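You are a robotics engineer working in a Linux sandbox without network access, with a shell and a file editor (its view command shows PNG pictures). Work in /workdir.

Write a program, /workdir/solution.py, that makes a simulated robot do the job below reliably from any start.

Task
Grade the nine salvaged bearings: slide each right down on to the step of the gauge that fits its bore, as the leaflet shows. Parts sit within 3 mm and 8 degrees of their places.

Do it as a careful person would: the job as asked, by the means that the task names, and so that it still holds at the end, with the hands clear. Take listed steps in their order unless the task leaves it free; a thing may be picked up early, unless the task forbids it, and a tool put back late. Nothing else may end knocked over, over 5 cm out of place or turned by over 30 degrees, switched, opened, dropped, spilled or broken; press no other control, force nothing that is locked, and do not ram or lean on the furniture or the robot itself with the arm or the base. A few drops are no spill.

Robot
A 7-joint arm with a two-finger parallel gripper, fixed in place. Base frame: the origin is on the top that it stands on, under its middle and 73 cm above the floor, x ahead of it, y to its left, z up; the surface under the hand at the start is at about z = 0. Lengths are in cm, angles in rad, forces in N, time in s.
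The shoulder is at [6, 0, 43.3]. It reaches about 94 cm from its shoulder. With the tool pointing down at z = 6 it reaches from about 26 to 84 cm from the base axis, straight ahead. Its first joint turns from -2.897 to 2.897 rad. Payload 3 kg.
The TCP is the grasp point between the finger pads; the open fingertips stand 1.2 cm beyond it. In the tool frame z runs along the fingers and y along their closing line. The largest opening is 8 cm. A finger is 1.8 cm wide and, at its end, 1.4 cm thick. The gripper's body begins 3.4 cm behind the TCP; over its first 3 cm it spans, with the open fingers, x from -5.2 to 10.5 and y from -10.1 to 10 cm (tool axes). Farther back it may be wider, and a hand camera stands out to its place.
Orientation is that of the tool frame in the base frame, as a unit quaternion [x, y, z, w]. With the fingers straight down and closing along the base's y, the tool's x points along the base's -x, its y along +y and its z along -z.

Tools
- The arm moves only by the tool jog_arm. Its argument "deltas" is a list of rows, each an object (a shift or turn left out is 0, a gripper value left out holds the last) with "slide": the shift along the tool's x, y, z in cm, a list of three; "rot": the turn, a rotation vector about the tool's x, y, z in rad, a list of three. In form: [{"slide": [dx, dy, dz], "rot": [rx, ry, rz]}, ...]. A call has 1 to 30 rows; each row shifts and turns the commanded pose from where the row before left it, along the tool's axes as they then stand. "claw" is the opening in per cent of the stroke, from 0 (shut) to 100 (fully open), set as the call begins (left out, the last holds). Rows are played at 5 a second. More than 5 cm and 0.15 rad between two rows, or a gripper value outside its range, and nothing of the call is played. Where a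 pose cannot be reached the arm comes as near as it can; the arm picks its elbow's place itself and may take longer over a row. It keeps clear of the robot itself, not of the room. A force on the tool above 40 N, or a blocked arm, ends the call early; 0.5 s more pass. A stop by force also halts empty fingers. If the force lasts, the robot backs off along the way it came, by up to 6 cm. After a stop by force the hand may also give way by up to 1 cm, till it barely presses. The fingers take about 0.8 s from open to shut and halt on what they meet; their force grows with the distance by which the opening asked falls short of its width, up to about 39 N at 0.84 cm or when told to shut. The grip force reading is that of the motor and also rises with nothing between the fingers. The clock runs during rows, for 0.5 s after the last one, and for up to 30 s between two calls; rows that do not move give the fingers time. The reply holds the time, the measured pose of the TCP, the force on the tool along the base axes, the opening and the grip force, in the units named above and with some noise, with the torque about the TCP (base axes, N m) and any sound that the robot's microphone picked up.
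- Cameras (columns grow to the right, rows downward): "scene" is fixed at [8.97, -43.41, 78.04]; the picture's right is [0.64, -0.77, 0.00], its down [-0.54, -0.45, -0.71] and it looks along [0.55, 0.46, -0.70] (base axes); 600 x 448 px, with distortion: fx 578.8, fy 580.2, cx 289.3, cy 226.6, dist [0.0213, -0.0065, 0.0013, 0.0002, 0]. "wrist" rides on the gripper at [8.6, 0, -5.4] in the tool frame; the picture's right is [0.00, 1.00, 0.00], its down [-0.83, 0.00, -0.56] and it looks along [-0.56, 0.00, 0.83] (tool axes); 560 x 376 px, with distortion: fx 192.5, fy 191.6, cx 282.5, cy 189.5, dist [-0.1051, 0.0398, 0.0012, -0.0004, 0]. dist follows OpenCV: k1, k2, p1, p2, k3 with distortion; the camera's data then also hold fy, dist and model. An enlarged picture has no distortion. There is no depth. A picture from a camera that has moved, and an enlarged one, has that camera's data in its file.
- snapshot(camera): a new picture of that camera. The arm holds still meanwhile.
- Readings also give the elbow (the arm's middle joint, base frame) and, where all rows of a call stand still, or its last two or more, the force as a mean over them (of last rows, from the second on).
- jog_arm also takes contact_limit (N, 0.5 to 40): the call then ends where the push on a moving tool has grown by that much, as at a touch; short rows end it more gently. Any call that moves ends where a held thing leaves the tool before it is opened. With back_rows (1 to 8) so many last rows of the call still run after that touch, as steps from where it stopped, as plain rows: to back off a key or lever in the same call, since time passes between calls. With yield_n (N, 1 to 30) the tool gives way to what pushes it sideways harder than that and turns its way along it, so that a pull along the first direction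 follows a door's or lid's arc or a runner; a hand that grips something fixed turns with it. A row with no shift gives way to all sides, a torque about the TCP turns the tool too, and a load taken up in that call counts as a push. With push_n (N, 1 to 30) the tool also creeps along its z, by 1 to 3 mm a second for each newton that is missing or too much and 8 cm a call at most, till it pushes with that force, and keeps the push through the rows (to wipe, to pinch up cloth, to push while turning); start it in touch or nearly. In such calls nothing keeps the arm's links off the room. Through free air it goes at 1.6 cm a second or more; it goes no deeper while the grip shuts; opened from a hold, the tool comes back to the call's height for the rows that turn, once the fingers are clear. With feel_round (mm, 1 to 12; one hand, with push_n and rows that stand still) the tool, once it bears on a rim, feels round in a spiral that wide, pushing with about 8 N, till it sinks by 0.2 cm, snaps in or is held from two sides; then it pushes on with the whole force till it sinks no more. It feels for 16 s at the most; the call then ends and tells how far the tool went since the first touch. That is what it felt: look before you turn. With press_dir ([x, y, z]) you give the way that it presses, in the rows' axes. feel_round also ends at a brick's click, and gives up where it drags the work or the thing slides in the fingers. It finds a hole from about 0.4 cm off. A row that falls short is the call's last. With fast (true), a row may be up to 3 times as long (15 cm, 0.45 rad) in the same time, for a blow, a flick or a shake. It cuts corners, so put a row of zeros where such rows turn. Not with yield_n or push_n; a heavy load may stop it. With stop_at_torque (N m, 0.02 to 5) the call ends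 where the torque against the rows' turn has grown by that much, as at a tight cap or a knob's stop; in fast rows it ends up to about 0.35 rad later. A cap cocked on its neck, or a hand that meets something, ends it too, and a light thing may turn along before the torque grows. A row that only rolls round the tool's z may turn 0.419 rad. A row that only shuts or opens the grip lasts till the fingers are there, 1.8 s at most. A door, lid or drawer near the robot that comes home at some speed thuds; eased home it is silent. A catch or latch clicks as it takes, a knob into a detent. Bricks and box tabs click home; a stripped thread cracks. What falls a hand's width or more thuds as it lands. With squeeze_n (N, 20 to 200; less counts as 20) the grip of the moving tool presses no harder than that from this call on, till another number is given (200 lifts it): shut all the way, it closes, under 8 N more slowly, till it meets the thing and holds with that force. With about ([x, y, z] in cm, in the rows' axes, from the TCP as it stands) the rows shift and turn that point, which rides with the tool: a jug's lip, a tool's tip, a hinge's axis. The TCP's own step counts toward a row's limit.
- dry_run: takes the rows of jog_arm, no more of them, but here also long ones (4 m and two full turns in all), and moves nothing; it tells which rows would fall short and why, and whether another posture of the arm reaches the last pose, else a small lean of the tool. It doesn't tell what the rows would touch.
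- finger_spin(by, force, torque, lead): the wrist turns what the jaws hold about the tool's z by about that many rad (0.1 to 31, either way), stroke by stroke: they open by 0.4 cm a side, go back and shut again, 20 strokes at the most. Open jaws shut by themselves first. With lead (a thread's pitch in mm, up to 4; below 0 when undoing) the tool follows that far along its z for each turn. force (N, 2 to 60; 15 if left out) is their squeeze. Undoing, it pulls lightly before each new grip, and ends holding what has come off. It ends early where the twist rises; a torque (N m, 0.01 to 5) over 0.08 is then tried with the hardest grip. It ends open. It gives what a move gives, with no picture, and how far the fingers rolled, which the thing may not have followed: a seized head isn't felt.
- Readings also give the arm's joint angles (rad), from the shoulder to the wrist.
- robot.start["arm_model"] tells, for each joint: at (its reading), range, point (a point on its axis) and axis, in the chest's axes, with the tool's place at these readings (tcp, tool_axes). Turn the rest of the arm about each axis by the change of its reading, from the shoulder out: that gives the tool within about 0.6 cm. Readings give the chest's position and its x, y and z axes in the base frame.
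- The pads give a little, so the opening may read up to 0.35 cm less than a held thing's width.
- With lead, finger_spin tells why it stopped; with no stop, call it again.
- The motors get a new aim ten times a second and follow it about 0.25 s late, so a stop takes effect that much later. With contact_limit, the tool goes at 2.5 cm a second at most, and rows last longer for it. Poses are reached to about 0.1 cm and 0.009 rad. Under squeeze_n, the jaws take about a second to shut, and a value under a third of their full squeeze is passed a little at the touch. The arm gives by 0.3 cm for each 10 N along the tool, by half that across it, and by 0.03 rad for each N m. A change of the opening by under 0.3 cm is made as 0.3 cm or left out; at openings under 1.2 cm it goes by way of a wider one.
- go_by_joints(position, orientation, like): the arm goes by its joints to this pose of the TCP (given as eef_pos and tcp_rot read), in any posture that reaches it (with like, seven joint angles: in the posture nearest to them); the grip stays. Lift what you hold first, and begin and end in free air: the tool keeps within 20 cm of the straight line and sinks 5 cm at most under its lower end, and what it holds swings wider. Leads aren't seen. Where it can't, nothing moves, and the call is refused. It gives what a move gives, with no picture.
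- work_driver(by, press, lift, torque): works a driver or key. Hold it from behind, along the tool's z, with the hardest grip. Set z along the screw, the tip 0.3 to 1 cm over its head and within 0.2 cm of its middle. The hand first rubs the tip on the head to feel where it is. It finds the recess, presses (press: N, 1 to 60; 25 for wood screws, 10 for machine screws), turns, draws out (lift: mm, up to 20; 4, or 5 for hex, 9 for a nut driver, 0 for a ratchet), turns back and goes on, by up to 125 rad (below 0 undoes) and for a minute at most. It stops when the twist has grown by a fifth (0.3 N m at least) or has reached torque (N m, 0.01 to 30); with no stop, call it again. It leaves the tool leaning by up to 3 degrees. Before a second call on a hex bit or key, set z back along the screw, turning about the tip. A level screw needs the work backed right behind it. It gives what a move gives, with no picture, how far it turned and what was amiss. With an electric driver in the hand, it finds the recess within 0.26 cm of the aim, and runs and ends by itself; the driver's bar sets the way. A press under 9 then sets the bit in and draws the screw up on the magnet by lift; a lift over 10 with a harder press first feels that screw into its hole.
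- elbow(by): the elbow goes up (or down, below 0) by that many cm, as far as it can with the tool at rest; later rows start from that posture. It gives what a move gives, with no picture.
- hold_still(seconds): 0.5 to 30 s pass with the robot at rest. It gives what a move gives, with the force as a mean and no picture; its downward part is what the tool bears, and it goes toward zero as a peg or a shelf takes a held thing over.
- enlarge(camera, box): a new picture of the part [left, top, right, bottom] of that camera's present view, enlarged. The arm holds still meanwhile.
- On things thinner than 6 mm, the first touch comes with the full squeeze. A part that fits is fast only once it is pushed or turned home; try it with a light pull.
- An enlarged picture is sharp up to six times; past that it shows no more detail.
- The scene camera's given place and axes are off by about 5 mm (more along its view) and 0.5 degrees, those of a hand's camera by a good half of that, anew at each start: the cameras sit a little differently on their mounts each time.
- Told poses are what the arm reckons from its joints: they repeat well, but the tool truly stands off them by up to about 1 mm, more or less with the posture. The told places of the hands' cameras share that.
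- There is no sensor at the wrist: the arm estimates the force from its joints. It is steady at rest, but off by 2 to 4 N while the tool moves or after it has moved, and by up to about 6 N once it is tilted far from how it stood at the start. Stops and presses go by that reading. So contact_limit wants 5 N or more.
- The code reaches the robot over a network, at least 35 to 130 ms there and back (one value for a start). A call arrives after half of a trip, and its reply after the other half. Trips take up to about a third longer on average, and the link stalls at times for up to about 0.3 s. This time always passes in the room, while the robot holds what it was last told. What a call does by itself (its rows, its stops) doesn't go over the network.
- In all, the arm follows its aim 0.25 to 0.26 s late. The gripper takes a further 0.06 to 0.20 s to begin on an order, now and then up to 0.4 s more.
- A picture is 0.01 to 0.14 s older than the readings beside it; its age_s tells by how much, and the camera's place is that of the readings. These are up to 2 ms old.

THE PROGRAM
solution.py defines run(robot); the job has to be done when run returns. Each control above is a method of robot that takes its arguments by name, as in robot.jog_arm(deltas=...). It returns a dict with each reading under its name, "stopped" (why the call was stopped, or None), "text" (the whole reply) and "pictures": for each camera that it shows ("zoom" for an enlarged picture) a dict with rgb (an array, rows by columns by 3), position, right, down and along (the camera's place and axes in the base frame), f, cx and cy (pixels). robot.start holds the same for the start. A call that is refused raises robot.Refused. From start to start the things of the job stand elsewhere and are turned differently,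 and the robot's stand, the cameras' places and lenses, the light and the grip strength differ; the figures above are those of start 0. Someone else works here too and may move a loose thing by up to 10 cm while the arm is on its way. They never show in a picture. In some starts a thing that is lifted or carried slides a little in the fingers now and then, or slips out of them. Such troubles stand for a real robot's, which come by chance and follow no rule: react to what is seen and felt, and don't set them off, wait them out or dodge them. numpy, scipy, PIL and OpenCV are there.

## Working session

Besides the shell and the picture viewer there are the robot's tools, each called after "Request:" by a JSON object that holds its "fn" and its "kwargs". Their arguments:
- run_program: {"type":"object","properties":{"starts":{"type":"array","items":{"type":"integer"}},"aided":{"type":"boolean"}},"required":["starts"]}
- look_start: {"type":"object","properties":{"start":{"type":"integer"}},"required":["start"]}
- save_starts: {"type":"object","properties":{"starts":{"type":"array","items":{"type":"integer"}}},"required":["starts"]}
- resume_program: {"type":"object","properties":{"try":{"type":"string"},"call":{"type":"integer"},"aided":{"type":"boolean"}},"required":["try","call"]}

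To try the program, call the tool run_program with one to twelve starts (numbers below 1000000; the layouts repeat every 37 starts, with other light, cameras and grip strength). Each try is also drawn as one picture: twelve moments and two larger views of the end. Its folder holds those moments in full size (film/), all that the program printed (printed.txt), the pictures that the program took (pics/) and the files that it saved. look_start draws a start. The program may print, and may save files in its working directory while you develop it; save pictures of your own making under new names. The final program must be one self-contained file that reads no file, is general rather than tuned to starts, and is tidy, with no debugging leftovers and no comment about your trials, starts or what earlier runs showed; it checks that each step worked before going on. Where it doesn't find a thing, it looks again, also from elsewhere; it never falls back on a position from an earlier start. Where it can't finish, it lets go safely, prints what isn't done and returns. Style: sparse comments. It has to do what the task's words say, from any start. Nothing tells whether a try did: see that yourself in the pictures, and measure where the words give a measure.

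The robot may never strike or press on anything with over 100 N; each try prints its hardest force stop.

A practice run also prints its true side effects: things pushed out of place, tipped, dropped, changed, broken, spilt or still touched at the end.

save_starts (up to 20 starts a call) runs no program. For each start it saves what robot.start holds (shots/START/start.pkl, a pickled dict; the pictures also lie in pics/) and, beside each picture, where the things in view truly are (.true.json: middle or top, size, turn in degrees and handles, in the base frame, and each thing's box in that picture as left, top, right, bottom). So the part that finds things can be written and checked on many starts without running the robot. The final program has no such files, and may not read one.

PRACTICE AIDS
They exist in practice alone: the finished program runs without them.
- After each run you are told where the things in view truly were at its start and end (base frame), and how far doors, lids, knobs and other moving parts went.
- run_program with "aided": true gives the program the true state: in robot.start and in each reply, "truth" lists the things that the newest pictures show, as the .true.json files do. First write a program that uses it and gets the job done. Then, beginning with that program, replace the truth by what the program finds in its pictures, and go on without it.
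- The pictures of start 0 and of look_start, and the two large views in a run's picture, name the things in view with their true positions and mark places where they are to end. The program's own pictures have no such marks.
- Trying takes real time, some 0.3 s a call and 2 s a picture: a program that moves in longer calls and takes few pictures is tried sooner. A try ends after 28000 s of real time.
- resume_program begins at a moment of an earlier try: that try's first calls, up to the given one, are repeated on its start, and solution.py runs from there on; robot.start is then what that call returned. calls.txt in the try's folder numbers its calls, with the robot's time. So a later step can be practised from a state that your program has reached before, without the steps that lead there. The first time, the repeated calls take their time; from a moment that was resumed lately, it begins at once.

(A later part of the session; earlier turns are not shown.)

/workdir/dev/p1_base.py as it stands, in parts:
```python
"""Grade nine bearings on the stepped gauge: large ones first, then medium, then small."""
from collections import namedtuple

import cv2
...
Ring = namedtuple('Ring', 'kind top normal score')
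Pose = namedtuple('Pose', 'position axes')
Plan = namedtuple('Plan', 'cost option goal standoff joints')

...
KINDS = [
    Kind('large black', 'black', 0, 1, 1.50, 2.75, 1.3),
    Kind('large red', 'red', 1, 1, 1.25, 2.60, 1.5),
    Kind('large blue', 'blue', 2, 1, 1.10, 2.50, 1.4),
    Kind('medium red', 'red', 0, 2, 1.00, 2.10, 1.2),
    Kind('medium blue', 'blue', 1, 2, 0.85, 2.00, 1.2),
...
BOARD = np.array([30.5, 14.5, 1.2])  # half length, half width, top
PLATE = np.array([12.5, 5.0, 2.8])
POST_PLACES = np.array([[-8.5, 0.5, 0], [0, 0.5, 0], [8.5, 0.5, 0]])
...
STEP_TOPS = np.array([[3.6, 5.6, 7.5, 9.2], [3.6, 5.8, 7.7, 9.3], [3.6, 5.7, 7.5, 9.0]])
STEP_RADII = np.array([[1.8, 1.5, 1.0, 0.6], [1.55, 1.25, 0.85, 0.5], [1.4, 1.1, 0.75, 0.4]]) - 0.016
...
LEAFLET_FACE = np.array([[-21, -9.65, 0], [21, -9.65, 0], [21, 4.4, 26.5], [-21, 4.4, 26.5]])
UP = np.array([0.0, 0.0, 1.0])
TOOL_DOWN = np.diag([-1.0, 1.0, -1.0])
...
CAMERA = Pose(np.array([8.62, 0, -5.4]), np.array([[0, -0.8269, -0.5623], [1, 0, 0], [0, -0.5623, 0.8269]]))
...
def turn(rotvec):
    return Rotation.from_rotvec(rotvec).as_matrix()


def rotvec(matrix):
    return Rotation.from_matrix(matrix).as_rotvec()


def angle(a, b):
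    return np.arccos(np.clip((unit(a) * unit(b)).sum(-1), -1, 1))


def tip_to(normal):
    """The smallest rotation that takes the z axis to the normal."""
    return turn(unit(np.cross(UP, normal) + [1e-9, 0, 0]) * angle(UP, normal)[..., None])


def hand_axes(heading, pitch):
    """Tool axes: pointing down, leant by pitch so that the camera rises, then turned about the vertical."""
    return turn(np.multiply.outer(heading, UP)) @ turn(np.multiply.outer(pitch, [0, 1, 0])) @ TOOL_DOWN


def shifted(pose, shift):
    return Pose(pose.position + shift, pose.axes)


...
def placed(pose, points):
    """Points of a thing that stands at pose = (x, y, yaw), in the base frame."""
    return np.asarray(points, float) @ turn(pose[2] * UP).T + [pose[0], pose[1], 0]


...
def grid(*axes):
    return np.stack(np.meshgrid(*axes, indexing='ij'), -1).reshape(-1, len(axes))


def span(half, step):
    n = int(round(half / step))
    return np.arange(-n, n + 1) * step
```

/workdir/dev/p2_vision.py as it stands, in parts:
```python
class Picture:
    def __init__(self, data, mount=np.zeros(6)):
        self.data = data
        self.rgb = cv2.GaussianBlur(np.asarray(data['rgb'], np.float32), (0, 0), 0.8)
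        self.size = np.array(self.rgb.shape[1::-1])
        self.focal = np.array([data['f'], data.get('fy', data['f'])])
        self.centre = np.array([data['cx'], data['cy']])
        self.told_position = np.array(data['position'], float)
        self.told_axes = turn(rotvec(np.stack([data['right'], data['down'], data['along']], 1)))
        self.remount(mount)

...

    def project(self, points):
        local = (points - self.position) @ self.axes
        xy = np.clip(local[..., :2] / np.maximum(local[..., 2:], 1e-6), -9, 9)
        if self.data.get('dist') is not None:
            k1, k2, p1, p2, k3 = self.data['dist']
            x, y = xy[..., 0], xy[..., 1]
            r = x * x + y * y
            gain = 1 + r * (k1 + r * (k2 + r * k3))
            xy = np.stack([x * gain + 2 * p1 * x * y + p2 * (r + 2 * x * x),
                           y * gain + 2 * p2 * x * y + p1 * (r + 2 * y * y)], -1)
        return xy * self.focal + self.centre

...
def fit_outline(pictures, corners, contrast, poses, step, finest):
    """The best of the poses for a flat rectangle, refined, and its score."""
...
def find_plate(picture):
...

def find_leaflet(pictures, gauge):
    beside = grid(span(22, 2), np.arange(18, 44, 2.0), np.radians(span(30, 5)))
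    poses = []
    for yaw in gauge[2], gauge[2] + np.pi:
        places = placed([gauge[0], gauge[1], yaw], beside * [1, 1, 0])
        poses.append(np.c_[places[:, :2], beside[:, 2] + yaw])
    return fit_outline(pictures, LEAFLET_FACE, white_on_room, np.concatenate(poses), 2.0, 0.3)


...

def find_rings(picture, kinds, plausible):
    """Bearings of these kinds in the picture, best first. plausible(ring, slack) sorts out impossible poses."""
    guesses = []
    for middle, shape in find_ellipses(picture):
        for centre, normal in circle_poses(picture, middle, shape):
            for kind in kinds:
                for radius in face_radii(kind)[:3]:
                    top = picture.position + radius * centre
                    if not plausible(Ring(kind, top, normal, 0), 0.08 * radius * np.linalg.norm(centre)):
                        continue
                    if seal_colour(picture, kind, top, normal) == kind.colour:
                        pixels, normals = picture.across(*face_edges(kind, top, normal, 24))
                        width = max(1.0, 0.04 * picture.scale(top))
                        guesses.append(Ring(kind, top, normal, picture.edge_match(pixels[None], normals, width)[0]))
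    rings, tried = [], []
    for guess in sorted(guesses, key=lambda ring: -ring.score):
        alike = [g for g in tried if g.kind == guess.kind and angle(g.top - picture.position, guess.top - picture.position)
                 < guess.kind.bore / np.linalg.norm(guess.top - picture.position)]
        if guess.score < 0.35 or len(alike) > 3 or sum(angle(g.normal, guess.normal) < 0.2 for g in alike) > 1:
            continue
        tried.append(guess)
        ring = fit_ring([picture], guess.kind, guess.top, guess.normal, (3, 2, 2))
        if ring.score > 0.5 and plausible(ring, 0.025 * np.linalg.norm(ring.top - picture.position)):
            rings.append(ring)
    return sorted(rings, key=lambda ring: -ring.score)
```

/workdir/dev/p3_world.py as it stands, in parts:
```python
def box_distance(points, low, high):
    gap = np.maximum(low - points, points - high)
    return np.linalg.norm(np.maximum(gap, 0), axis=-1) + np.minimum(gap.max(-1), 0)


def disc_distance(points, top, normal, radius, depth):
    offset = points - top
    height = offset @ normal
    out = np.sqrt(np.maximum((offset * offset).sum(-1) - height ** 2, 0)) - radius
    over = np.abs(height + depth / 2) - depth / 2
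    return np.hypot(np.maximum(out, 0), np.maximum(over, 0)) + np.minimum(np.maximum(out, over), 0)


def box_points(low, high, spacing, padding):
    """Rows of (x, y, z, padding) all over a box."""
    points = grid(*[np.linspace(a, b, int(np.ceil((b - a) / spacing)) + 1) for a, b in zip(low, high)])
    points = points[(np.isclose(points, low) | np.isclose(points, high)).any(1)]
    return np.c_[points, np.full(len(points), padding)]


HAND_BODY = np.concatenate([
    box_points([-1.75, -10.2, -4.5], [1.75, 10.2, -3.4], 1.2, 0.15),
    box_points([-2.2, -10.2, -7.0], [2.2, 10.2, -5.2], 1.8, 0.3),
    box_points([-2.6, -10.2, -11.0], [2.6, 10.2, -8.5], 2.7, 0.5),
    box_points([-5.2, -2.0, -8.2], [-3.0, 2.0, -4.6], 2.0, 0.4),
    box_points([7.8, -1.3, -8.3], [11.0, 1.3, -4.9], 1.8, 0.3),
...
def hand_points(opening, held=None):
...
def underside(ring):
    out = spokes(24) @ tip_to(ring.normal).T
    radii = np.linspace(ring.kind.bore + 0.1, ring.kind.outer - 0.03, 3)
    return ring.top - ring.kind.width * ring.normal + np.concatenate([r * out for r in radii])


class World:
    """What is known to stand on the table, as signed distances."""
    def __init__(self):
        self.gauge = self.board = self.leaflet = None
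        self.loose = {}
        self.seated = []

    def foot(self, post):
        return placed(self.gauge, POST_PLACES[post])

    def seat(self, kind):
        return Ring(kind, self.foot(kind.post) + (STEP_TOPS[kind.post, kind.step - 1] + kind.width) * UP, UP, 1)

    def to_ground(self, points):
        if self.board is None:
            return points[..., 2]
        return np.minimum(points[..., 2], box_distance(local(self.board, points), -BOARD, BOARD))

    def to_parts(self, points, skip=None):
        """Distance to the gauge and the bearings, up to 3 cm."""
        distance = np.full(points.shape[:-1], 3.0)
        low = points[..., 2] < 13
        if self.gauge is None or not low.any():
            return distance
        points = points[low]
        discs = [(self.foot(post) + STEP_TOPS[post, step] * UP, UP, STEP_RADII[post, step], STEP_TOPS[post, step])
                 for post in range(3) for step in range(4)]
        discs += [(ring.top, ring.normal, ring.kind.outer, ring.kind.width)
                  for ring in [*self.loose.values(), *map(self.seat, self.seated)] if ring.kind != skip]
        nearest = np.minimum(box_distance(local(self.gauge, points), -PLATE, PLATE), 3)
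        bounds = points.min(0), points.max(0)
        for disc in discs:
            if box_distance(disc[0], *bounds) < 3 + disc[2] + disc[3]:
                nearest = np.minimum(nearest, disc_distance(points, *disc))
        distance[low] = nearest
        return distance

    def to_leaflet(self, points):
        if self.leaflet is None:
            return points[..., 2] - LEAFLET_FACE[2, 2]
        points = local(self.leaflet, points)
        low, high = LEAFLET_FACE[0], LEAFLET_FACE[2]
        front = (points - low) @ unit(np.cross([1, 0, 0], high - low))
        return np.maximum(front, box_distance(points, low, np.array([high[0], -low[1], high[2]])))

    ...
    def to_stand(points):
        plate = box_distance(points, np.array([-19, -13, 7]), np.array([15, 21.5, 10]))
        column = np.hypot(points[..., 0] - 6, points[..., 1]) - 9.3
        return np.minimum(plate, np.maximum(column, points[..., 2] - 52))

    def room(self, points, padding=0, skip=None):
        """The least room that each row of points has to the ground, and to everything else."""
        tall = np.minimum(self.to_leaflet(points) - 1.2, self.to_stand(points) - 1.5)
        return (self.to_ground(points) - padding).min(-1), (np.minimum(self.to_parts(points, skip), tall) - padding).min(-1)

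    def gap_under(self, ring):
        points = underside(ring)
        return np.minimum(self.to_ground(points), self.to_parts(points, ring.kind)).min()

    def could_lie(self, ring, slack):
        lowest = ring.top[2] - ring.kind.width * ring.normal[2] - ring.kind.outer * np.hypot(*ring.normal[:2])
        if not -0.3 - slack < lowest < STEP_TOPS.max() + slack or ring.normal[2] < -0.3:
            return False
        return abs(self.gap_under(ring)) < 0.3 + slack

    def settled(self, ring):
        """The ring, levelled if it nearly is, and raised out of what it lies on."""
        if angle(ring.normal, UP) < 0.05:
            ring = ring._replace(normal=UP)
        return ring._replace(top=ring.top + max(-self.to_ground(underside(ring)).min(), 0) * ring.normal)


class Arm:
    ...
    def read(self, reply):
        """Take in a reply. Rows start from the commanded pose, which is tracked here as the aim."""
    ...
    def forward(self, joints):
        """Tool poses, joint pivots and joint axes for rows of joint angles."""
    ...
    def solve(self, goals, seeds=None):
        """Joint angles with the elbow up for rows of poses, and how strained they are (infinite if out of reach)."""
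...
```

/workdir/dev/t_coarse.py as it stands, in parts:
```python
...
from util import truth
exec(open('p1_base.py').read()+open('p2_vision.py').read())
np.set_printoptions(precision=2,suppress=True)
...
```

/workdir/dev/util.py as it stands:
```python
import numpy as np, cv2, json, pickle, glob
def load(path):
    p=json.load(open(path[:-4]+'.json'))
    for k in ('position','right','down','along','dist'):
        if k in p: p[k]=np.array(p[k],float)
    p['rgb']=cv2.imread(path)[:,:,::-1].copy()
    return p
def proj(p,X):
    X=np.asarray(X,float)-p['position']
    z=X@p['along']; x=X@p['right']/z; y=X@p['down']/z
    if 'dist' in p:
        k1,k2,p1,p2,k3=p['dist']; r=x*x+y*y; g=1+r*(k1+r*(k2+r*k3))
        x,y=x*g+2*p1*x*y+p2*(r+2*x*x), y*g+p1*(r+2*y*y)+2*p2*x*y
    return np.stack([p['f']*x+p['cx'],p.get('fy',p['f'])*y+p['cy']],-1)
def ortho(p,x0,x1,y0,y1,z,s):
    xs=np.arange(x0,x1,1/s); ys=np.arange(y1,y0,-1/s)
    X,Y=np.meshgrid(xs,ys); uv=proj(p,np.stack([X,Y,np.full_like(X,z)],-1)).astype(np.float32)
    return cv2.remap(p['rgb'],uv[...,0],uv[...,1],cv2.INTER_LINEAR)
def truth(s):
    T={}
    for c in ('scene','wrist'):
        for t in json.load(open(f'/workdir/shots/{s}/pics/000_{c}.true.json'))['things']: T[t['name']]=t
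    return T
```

```bash
cd /workdir/dev; python3 - <<'E'
s=open('p1_base.py').read()
s=s.replace("from collections import namedtuple\n","import heapq\nfrom collections import namedtuple\nfrom itertools import islice\n")
s=s.replace("Plan = namedtuple('Plan', 'cost option goal standoff joints')","Plan = namedtuple('Plan', 'cost option joints poses')")
open('p1_base.py','w').write(s)

s=open('p2_vision.py').read()
s=s.replace("def __init__(self, data, mount=np.zeros(6)):","def __init__(self, data, mount=np.zeros(6), offset=0):")
s=s.replace("self.told_position = np.array(data['position'], float)","self.told_position = np.array(data['position'], float) - offset")
s=s.replace("""    def project(self, points):
        local = (points - self.position) @ self.axes
        xy = np.clip(local[..., :2] / np.maximum(local[..., 2:], 1e-6), -9, 9)
""","""    def tool(self):
        axes = self.told_axes @ CAMERA.axes.T
        return Pose(self.told_position - axes @ CAMERA.position, axes)

    def project(self, points):
        rays = (points - self.position) @ self.axes
        xy = np.clip(rays[..., :2] / np.maximum(rays[..., 2:], 1e-6), -9, 9)
""")
s=s.replace("""def find_leaflet(pictures, gauge):
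    beside = grid(span(22, 2), np.arange(18, 44, 2.0), np.radians(span(30, 5)))
    poses = []
    for yaw in gauge[2], gauge[2] + np.pi:
        places = placed([gauge[0], gauge[1], yaw], beside * [1, 1, 0])
        poses.append(np.c_[places[:, :2], beside[:, 2] + yaw])
    return fit_outline(pictures, LEAFLET_FACE, white_on_room, np.concatenate(poses), 2.0, 0.3)
""","""def find_leaflet(pictures, gauge):
    beside = grid(span(22, 2), np.arange(18, 44, 2.0), np.radians(span(30, 5)))
    poses = np.c_[placed(gauge, beside * [1, 1, 0])[:, :2], beside[:, 2] + gauge[2]]
    return fit_outline(pictures, LEAFLET_FACE, white_on_room, poses, 2.0, 0.15)
""")
s=s.replace("""def find_rings(picture, kinds, plausible):""","""def look_alike(picture, a, b):
    \"\"\"Whether two rings would be one and the same in this picture.\"\"\"
    sizes = [ring.kind.outer / np.linalg.norm(ring.top - picture.position) for ring in (a, b)]
    return (a.kind.colour == b.kind.colour and abs(np.log(sizes[0] / sizes[1])) < 0.15
            and angle(a.top - picture.position, b.top - picture.position) < 0.5 * sizes[0])


def find_rings(picture, kinds, plausible):""")
s=s.replace("""        alike = [g for g in tried if g.kind == guess.kind and angle(g.top - picture.position, guess.top - picture.position)
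                 < guess.kind.bore / np.linalg.norm(guess.top - picture.position)]
""","""        alike = [g for g in tried if g.kind == guess.kind and look_alike(picture, g, guess)]
""")
open('p2_vision.py','w').write(s)

s=open('p3_world.py').read()
s=s.replace("""    box_points([-1.75, -10.2, -4.5], [1.75, 10.2, -3.4], 1.2, 0.15),
    box_points([-2.2, -10.2, -7.0], [2.2, 10.2, -5.2], 1.8, 0.3),
    box_points([-2.6, -10.2, -11.0], [2.6, 10.2, -8.5], 2.7, 0.5),
""","""    box_points([-1.7, -10.2, -3.4], [1.7, 10.2, -3.4], 1.03, 0.1),
    box_points([-2.1, -10.2, -6.5], [2.1, 10.2, -4.6], 2.1, 0.25),
    box_points([-2.6, -10.2, -11.0], [2.6, 10.2, -8.5], 2.7, 0.5),
""")
a=s.index("    def to_parts("); b=s.index("    def to_leaflet(")
s=s[:a]+'''    def to_parts(self, points, padding=0.0, skip=None):
        """Distance to the gauge and the bearings, less the padding, up to 3 cm."""
        distance = np.full(points.shape[:-1], 3.0)
        low = points[..., 2] - padding < STEP_TOPS.max() + 3
        if self.gauge is None or not low.any():
            return distance
        points, padding = points[low], np.broadcast_to(padding, low.shape)[low]
        discs = [(foot + top * UP, UP, radius, top) for foot, tops, radii in zip(self.feet(), STEP_TOPS, STEP_RADII)
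                 for top, radius in zip(tops, radii)]
        discs += [(ring.top, ring.normal, ring.kind.outer, ring.kind.width)
                  for ring in [*self.loose.values(), *self.seated.values()] if ring.kind != skip]
        nearest = box_distance(local(self.gauge, points), -PLATE, PLATE)
        reach = 3 + padding.max()
        bounds = points.min(0) - reach, points.max(0) + reach
        for disc, away in zip(discs, box_distance(np.array([disc[0] for disc in discs]), *bounds)):
            if away < disc[2] + 1.5:
                nearest = np.minimum(nearest, disc_distance(points, *disc))
        distance[low] = np.minimum(nearest - padding, 3)
        return distance

'''+s[b:]
s=s.replace("""        self.loose = {}
        self.seated = []

    def foot(self, post):
        return placed(self.gauge, POST_PLACES[post])

    def seat(self, kind):
        return Ring(kind, self.foot(kind.post) + (STEP_TOPS[kind.post, kind.step - 1] + kind.width) * UP, UP, 1)
""","""        self.loose, self.seated = {}, {}

    def feet(self):
        return placed(self.gauge, POST_PLACES)

    def seat(self, kind):
        return Ring(kind, self.feet()[kind.post] + (STEP_TOPS[kind.post, kind.step - 1] + kind.width) * UP, UP, 1)
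""")
a=s.index("    def room("); b=s.index("    def could_lie(")
s=s[:a]+'''    def to_tall(self, points):
        return np.minimum(self.to_leaflet(points) - 1.0, self.to_stand(points) - 1.5)

    def room(self, points, padding, skip=None):
        """The least room that each row of points has to the ground, and to everything else."""
        rest = np.minimum(self.to_parts(points, padding, skip), self.to_tall(points) - padding)
        return (self.to_ground(points) - padding).min(-1), rest.min(-1)

'''+s[b:]
s=s.replace("""        return abs(self.gap_under(ring)) < 0.3 + slack
""","""        points = underside(ring)
        return abs(np.minimum(self.to_ground(points), self.to_parts(points, skip=ring.kind)).min()) < 0.3 + slack
""")
open('p3_world.py','w').write(s)
E
cat > p4_plan.py <<'E'
HEADINGS = np.radians(np.arange(-180, 180, 15))
PITCHES = np.radians(np.arange(10, 86, 5))


def opening_for(kind):
    return 2 * kind.outer + 1.1


def grasped(kind, pitch):
    """The bearing in the tool frame, gripped so that the pads end just above its underside."""
    axes = hand_axes(0.0, pitch)
    corner = axes @ [-0.9, 0, 1.2]
    top = [max(corner[0] - 0.3, 0), 0, corner[2] - 0.15 + kind.width]
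    return Ring(kind, top @ axes, UP @ axes, 1)


def grasp_poses(ring, option):
    """Standoff, knee and goal of a grasp; the way in is plumb or along the fingers."""
    heading, pitch, along_fingers = option
    axes = tip_to(ring.normal) @ hand_axes(heading, pitch)
    goal = Pose(ring.top - axes @ grasped(ring.kind, pitch).top, axes)
    knee = shifted(goal, 1.8 * UP)
    return [shifted(knee, 6 * (-axes[:, 2] if along_fingers else UP)), knee, goal]


def carrying(held, heading, top):
    """The tool pose that holds the bearing level with its top there."""
    axes = turn(heading * UP) @ tip_to(TOOL_DOWN @ held.normal).T @ TOOL_DOWN
    return Pose(top - axes @ held.top, axes)


def placing_poses(held, top, clear, option):
    """Standoff (with the place in the camera's view), hover and goal for bringing the bearing's top there."""
    heading, short = option
    hover = carrying(held, heading, np.r_[top[:2], clear + 0.8 + held.kind.width])
    ahead = turn(heading * UP)[:, 0]
    camera = ahead @ hover.axes @ (CAMERA.position - held.top)
    back = max(camera, camera + 1.65 * (held.kind.outer - camera) + 2)
    return [shifted(hover, 1.3 * UP - back * ahead), hover, carrying(held, heading, top + short * UP)]


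def stacked(poses):
    return Pose(*map(np.array, zip(*poses)))


def along(poses):
    """Closely spaced poses on the lines between poses that share their axes."""
    return stacked([Pose(position, a.axes) for a, b in zip(poses, poses[1:]) for position in
                    np.linspace(a.position, b.position, int(np.linalg.norm(b.position - a.position) / 0.9) + 2)])


class Planner:
    def __init__(self, arm, world):
        self.arm, self.world = arm, world

    def hand_room(self, poses, points, skip=None):
        cloud = poses.position[:, None] + points[:, :3] @ poses.axes.transpose(0, 2, 1)
        return self.world.room(cloud, points[:, 3], skip)

    def arm_room(self, joints):
        _, pivots, hinges = self.arm.forward(joints)
        elbow, wrist, side = pivots[:, 3], pivots[:, 5], 6 * hinges[:, 5]
        balls = [wrist + share * (elbow - wrist) for share in (0, 0.2, 0.4)] + [wrist + side, wrist - side]
        return np.minimum(*self.world.room(np.stack(balls, 1), 6.0))

    def hidden(self, pose, target, radius):
        """How far the stand or the leaflet come into the camera's view of the target."""
        eye = pose.position + pose.axes @ CAMERA.position
        share = np.linspace(0.2, 1, 17)
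        line = target + share[:, None] * (eye - target)
        return max((radius * (1 - share) - self.world.to_tall(line) - 1).max(), 0)

    def ranked(self, options, lines, costs, judge):
        """Plans for the reachable options, cheapest first. judge(option, poses) adds to the cost and may be slow."""
        joints, strain = self.arm.solve(stacked([poses[-1] for poses in lines]))
        first, more = self.arm.solve(stacked([poses[0] for poses in lines]), joints)
        costs = costs + strain + 0.5 * more + 0.1 * np.abs(first - self.arm.joints).sum(1)
        costs[np.minimum(self.arm_room(joints), self.arm_room(first)) < 0] = np.inf
        queue = sorted((cost, False, i) for i, cost in enumerate(costs))
        while queue and queue[0][0] < np.inf:
            cost, judged, i = heapq.heappop(queue)
            if judged:
                yield Plan(cost, options[i], first[i], lines[i])
            else:
                heapq.heappush(queue, (cost + judge(options[i], lines[i]), True, i))

    def views(self, target, direction, distance, points):
        options = grid(HEADINGS, np.radians([5, 20, 35, 50, 65]), np.radians([3, 20]))
        heading, pitch, rise = options.T
        axes = hand_axes(heading, pitch)
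        sights = np.einsum('nij,nj->ni', axes @ CAMERA.axes, np.c_[0 * rise, -np.sin(rise), np.cos(rise)])
        lines = [[Pose(*pose)] for pose in zip(target - distance * sights - axes @ CAMERA.position, axes)]

        def judge(option, poses):
            if min(self.hand_room(stacked(poses), points)) < 1.2:
                return np.inf
            return self.hidden(poses[0], target, 5)

        return self.ranked(options, lines, 5 * angle(-sights, direction) + 0.5 * rise, judge)

    def grasp_cost(self, ring, option, poses):
        line, points = along(poses), hand_points(opening_for(ring.kind))
        ground, rest = self.hand_room(line, points, ring.kind)
        cloud = line.position[:, None] + points[:, :3] @ poses[0].axes.T
        own = disc_distance(cloud, ring.top, ring.normal, ring.kind.outer, ring.kind.width)
        on_post = np.linalg.norm((self.world.feet() - ring.top)[:, :2], axis=1).min() < ring.kind.outer
        if ground.min() < 0.05 or rest.min() < 0.05 or own.min() < 0.25 or on_post and option[2]:
            return np.inf
        return 3 * max(0.9 - rest.min(), 0) + 2 * self.hidden(poses[0], ring.top, ring.kind.outer)

    def grasps(self, ring):
        kind = ring.kind
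        options = grid(HEADINGS, PITCHES, [0, 1])
        onward = {}

        def judge(option, poses):
            cost, pitch = self.grasp_cost(ring, option, poses), option[1]
            if cost < np.inf and pitch not in onward:
                plan = next(self.seatings(grasped(kind, pitch)), None)
                onward[pitch] = 20 if plan is None else 0.5 * plan.cost
            return cost + onward.get(pitch, 0)

        lines = [grasp_poses(ring, option) for option in options]
        slope = np.abs([poses[0].axes[2, 1] for poses in lines])
        liked = np.radians(45 if kind.step == 1 else 35)
        return self.ranked(options, lines, 2 * np.abs(options[:, 1] - liked) + 0.4 * options[:, 2] + 3 * slope, judge)

    def placings(self, held, top, clear):
        options = grid(HEADINGS, [0, 0.5, 1.0])

        def judge(option, poses):
            ground, rest = self.hand_room(along(poses), hand_points(opening_for(held.kind)), held.kind)
            if ground.min() < 0 or rest.min() < 0.05:
                return np.inf
            return 3 * max(0.45 - rest.min(), 0)

        return self.ranked(options, [placing_poses(held, top, clear, option) for option in options], 4 * options[:, 1], judge)

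    def seatings(self, held):
        return self.placings(held, self.world.seat(held.kind).top, STEP_TOPS[held.kind.post, 3])

    def detours(self, joints):
        """The posture itself and higher ones to get there from."""
        tool = self.arm.forward(joints[None])[0]
        rises = np.array([[5], [11], [18], [27]]) * UP
        raised, strain = self.arm.solve(Pose(tool.position + rises, np.repeat(tool.axes, 4, 0)), np.tile(joints, (4, 1)))
        high = np.array([joints[0], -0.05, 0, 2.2, 0, 0.9, joints[6]])
        return [joints, *raised[strain < np.inf], *[joints + share * (high - joints) for share in (0.35, 0.7, 1)]]

    def route(self, goal, points):
        """Tool poses on a clear way to this posture, or None."""
        ends = np.array([self.arm.joints, goal])

        def survey(joints):
            tool = self.arm.forward(joints)[0]
            return tool, np.minimum(np.minimum(*self.hand_room(tool, points)), self.arm_room(joints))

        end_tools, end_rooms = survey(ends)
        legs = {}

        def leg(a, b):
            key = a.tobytes() + b.tobytes()
            if key not in legs:
                tool, room = survey(np.linspace(a, b, int((np.abs(b - a) @ [6, 6, 3, 4, 2, 2, 1]) * 6) + 2))
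                away = np.linalg.norm(tool.position[:, None] - end_tools.position, axis=2)
                clear = (room >= np.minimum((end_rooms - 0.15 + 0.15 * away).min(1), 2.2)).all()
                legs[key] = [Pose(*pose) for pose in zip(*tool)] if clear else None
            return legs[key]

        ways = [[ends[0], a, b, goal] for a in self.detours(ends[0]) for b in self.detours(goal)]
        for way in sorted(ways, key=lambda way: np.linalg.norm(np.diff(way, axis=0) * [2, 2, 1, 2, 1, 1, 0.5], axis=1).sum()):
            steps = [(a, b) for a, b in zip(way, way[1:]) if a is not b]
            if all(leg(*step) for step in steps):
                return [pose for step in steps for pose in thinned(leg(*step))]
        return None


def thinned(poses):
    """As few of these poses as make rows of full length, and a halt at the last."""
    kept = [poses[0]]
    for pose, following in zip(poses[1:], poses[2:]):
        if (np.linalg.norm(following.position - kept[-1].position) > 4
                or np.linalg.norm(rotvec(following.axes @ kept[-1].axes.T)) > 0.13):
            kept.append(pose)
    return kept[1:] + [poses[-1]] * 2
E
cat > t_plan.py <<'E'
import pickle,time,sys,types
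from util import truth
exec(''.join(open(f).read() for f in ('p1_base.py','p2_vision.py','p3_world.py','p4_plan.py')))
np.set_printoptions(precision=2,suppress=True,linewidth=200)
def setup(s):
    d=pickle.load(open(f'../shots/{s}/start.pkl','rb')); T=truth(s)
    arm=Arm(types.SimpleNamespace(start=d)); w=World()
    pose=lambda t: np.r_[t['centre'][:2],np.radians(t['yaw'])]
    if 'bearing gauge' in T: w.gauge=pose(T['bearing gauge'])
    else:
        g=find_plate(Picture(d['pictures']['scene']))[0]; g[2]=np.round(g[2]/(np.pi/4))*np.pi/4
        if np.cos(g[2])*g[0]+np.sin(g[2])*g[1]<0: g[2]+=np.pi
        w.gauge=g
    w.board=np.r_[placed(w.gauge,[0,-1.5,0])[:2],w.gauge[2]]
    w.leaflet=pose(T['leaflet']) if 'leaflet' in T else find_leaflet([Picture(d['pictures']['scene'])],w.gauge)[0]
    for k in KINDS:
        t=T.get(k.name+' bearing')
        if t is None: print('   missing',k.name); continue
        c=np.array(t['centre']); n=UP
        if t['tilt']:
            l=local(w.board,c); e=np.abs(l[:2])-BOARD[:2]; o=np.zeros(3); o[e.argmax()]=np.sign(l[e.argmax()])
            a=np.radians(t['tilt']); n=turn(w.board[2]*UP)@o*np.sin(a)+UP*np.cos(a)
            c[2]=k.outer*np.sin(a)+k.width/2*np.cos(a)-0.02
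        else: c[2]=t['foot_top_z'][0]+k.width/2
        w.loose[k]=w.settled(Ring(k,c+n*k.width/2,n,1))
    return arm,w,Planner(arm,w)
if __name__=='__main__':
  for s in map(int,sys.argv[1:]):
    arm,w,P=setup(s); print('start',s,'gauge',w.gauge)
    for k in KINDS:
        if k not in w.loose: continue
        r=w.loose[k]; t=time.time(); g=next(P.grasps(r),None); t1=time.time()
        if g is None: print('  ',k.name,'NO GRASP',r.top,r.normal); del w.loose[k]; continue
        rt=P.route(g.joints,hand_points(opening_for(k))); t2=time.time(); arm.joints=g.joints; del w.loose[k]
        h=grasped(k,g.option[1]); p=next(P.seatings(h),None); t3=time.time()
        rt2=p and P.route(p.joints,hand_points(2*k.outer,h)); t4=time.time()
        if p: arm.joints=p.joints
        w.seated[k]=w.seat(k)
        print('   %-12s'%k.name,r.top,'tilt %2.0f'%np.degrees(angle(r.normal,UP)),'grasp %.1f'%g.cost,np.degrees(g.option[:2]).round(),g.option[2],'rows',rt and len(rt),'| place',p and ('%.1f'%p.cost,round(np.degrees(p.option[0]-w.gauge[2])),float(p.option[1])),'rows',rt2 and len(rt2),'maxz',rt2 and round(max(x.position[2] for x in rt2)),'t %.1f %.1f %.1f %.1f'%(t1-t,t2-t1,t3-t2,t4-t3))
E
OMP_NUM_THREADS=1 python3 t_plan.py 0 3 15 9
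```

```text
start 0 gauge [58.   6.5  0. ]
   large black  [79.2 17.6  2.5] tilt  0 grasp 2.0 [-105.   45.] 0.0 rows 20 | place ('1.3', -90, 0.0) rows 12 maxz 13 t 6.1 0.3 0.3 0.3
   large red    [31.4  1.4  2.7] tilt  0 grasp 0.8 [ 0. 45.] 0.0 rows 18 | place ('1.0', 90, 0.0) rows 19 maxz 18 t 2.0 0.2 0.3 0.2
   large blue   [72.4 -8.2  2.6] tilt  0 grasp 1.1 [75. 45.] 0.0 rows 8 | place ('0.4', 30, 0.0) rows 11 maxz 16 t 1.7 0.2 0.1 0.2
   medium red   [84.5  4.5  2.4] tilt  0 grasp 1.2 [-180.   20.] 0.0 rows 32 | place ('0.6', 15, 0.0) rows 30 maxz 22 t 1.3 0.3 0.1 0.3
   medium blue  [40.3 11.1  2.4] tilt  0 grasp 0.5 [15. 25.] 0.0 rows 5 | place ('0.1', 0, 0.0) rows 10 maxz 18 t 1.4 0.3 0.1 0.2
   medium black [27.7 12.   2.3] tilt  0 grasp 0.4 [30. 35.] 0.0 rows 10 | place ('0.3', 0, 0.0) rows 15 maxz 18 t 1.1 0.3 0.2 0.3
   small blue   [41.2 -0.8  2.2] tilt  0 grasp 1.0 [-60.  35.] 0.0 rows 13 | place ('0.2', 0, 0.0) rows 14 maxz 13 t 2.1 0.3 0.1 0.2
   small black  [74.2  2.1  2.1] tilt  0 grasp 0.8 [ 0. 20.] 0.0 rows 15 | place ('0.3', 0, 0.0) rows 14 maxz 24 t 0.8 0.3 0.1 0.4
   small red    [40.5  4.5  2. ] tilt  0 grasp 1.6 [-105.   35.] 0.0 rows 23 | place ('0.5', 0, 0.0) rows 19 maxz 20 t 4.0 0.3 0.1 0.4
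start 3 gauge [32.9  42.1   0.79]
   large black  [43.3 63.   2.5] tilt  0 grasp 1.9 [-45.  45.] 0.0 rows 16 | place ('1.3', 90, 0.0) rows 34 maxz 21 t 6.7 0.4 0.3 0.7
   large red    [15.6 22.6  2.7] tilt  0 grasp 4.3 [75. 50.] 1.0 rows 16 | place ('1.0', 90, 0.0) rows 16 maxz 17 t 5.9 0.2 0.3 0.4
   large blue   [57.1 44.9  2.6] tilt  0 grasp 1.0 [120.  45.] 0.0 rows 12 | place ('0.3', 15, 0.0) rows 14 maxz 16 t 1.1 0.3 0.1 0.3
   medium red   [54.4 61.5  2.4] tilt  0 grasp 1.3 [-135.   20.] 0.0 rows 32 | place ('0.7', 15, 0.0) rows 32 maxz 22 t 1.8 0.4 0.1 0.3
   medium blue  [18.  33.9  2.4] tilt  0 grasp 1.2 [60. 15.] 0.0 rows 5 | place ('0.1', 15, 0.0) rows 10 maxz 19 t 2.3 0.2 0.1 0.3
   medium black NO GRASP [ 6.54 24.14  1.96] [-0.46 -0.46  0.75]
   small blue   [22.5 20.8  2.2] tilt  0 grasp 0.2 [45. 35.] 0.0 rows 7 | place ('0.1', 15, 0.0) rows 6 maxz 13 t 1.0 0.3 0.2 0.2
   small black  [47.6 50.2  2.1] tilt  0 grasp 0.6 [45. 30.] 0.0 rows 15 | place ('0.3', 15, 0.0) rows 11 maxz 16 t 0.7 0.4 0.2 0.3
   small red    [21.9 28.3  2. ] tilt  0 grasp 2.0 [105.  20.] 0.0 rows 11 | place ('0.2', 15, 0.0) rows 12 maxz 19 t 5.4 0.4 0.1 0.3
start 15 gauge [58.    6.75  0.  ]
   large black  [79.  13.3  2.5] tilt  0 grasp 2.0 [120.  45.] 0.0 rows 23 | place ('1.1', 90, 0.0) rows 13 maxz 16 t 6.3 0.3 0.2 0.3
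   large red    [25.2  -1.8   2.11] tilt 15 grasp 1.7 [ 0. 60.] 0.0 rows 18 | place ('1.6', 90, 0.0) rows 20 maxz 18 t 2.0 0.2 0.4 0.3
   large blue   [73.2 -4.2  2.6] tilt  0 grasp 1.3 [-75.  45.] 0.0 rows 31 | place ('0.5', -30, 0.0) rows 11 maxz 16 t 3.0 0.5 0.2 0.3
   medium red   [89.66  4.9   1.96] tilt 25 grasp 3.5 [-180.   55.] 0.0 rows 42 | place ('1.5', 90, 0.0) rows 26 maxz 37 t 1.5 0.5 0.3 0.7
   medium blue  [39.1 16.5  2.4] tilt  0 grasp 0.5 [45. 35.] 0.0 rows 12 | place ('0.3', 30, 0.0) rows 12 maxz 18 t 1.4 0.3 0.1 0.2
   medium black [32.7 17.6  2.3] tilt  0 grasp 0.3 [30. 35.] 0.0 rows 11 | place ('0.3', 0, 0.0) rows 12 maxz 16 t 1.0 0.4 0.2 0.5
   small blue   [39.2 -6.5  2.2] tilt  0 grasp 0.3 [-15.  35.] 0.0 rows 12 | place ('0.1', 15, 0.0) rows 8 maxz 13 t 1.2 0.4 0.2 0.3
   small black  [76.   4.   2.1] tilt  0 grasp 1.0 [-75.  35.] 0.0 rows 22 | place ('0.4', 0, 0.0) rows 18 maxz 22 t 1.2 0.4 0.2 0.3
   small red    [34.5  9.3  2. ] tilt  0 grasp 0.2 [15. 35.] 0.0 rows 10 | place ('0.3', 0, 0.0) rows 14 maxz 18 t 0.9 0.3 0.2 0.4
start 9 gauge [ 31.5  -36.4   -0.79]
   large black  [ 53.3 -46.1   2.5] tilt  0 grasp 1.8 [30. 45.] 0.0 rows 19 | place ('1.4', -90, 0.0) rows 31 maxz 22 t 6.7 0.2 0.3 0.5
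   large red    [  9.6 -21.4   2.7] tilt  0 grasp 1.0 [-105.   45.] 0.0 rows 10 | place ('1.0', -90, 0.0) rows 18 maxz 21 t 2.1 0.3 0.3 0.3
   large blue   [ 38.  -63.8   2.6] tilt  0 grasp 1.3 [-165.   45.] 0.0 rows 16 | place ('0.4', -15, 0.0) rows 22 maxz 22 t 1.8 0.4 0.2 0.4
   medium red   [ 49.1 -55.1   2.4] tilt  0 grasp 1.0 [-120.   30.] 0.0 rows 15 | place ('0.6', -15, 0.0) rows 18 maxz 24 t 1.8 0.3 0.1 0.4
   medium blue  [ 24.5 -19.4   2.4] tilt  0 grasp 0.4 [-45.  30.] 0.0 rows 6 | place ('0.1', -15, 0.0) rows 9 maxz 18 t 1.2 0.3 0.2 0.2
   medium black [ 16.5 -11.6   2.3] tilt  0 grasp 4.3 [-15.  50.] 1.0 rows 12 | place ('0.3', 0, 0.0) rows 16 maxz 24 t 3.1 0.3 0.2 0.5
   small blue   [ 13.4 -29.8   2.2] tilt  0 grasp 0.8 [-105.   35.] 0.0 rows 13 | place ('0.1', -15, 0.0) rows 10 maxz 13 t 1.4 0.4 0.2 0.4
   small black  [ 40.4 -51.8   2.1] tilt  0 grasp 0.4 [-60.  35.] 0.0 rows 15 | place ('0.3', -15, 0.0) rows 14 maxz 23 t 1.0 0.3 0.2 0.4
   small red    [ 19.  -23.5   2. ] tilt  0 grasp 2.3 [-150.   50.] 0.0 rows 17 | place ('0.4', -15, 0.0) rows 17 maxz 17 t 6.2 0.3 0.2 0.5
```

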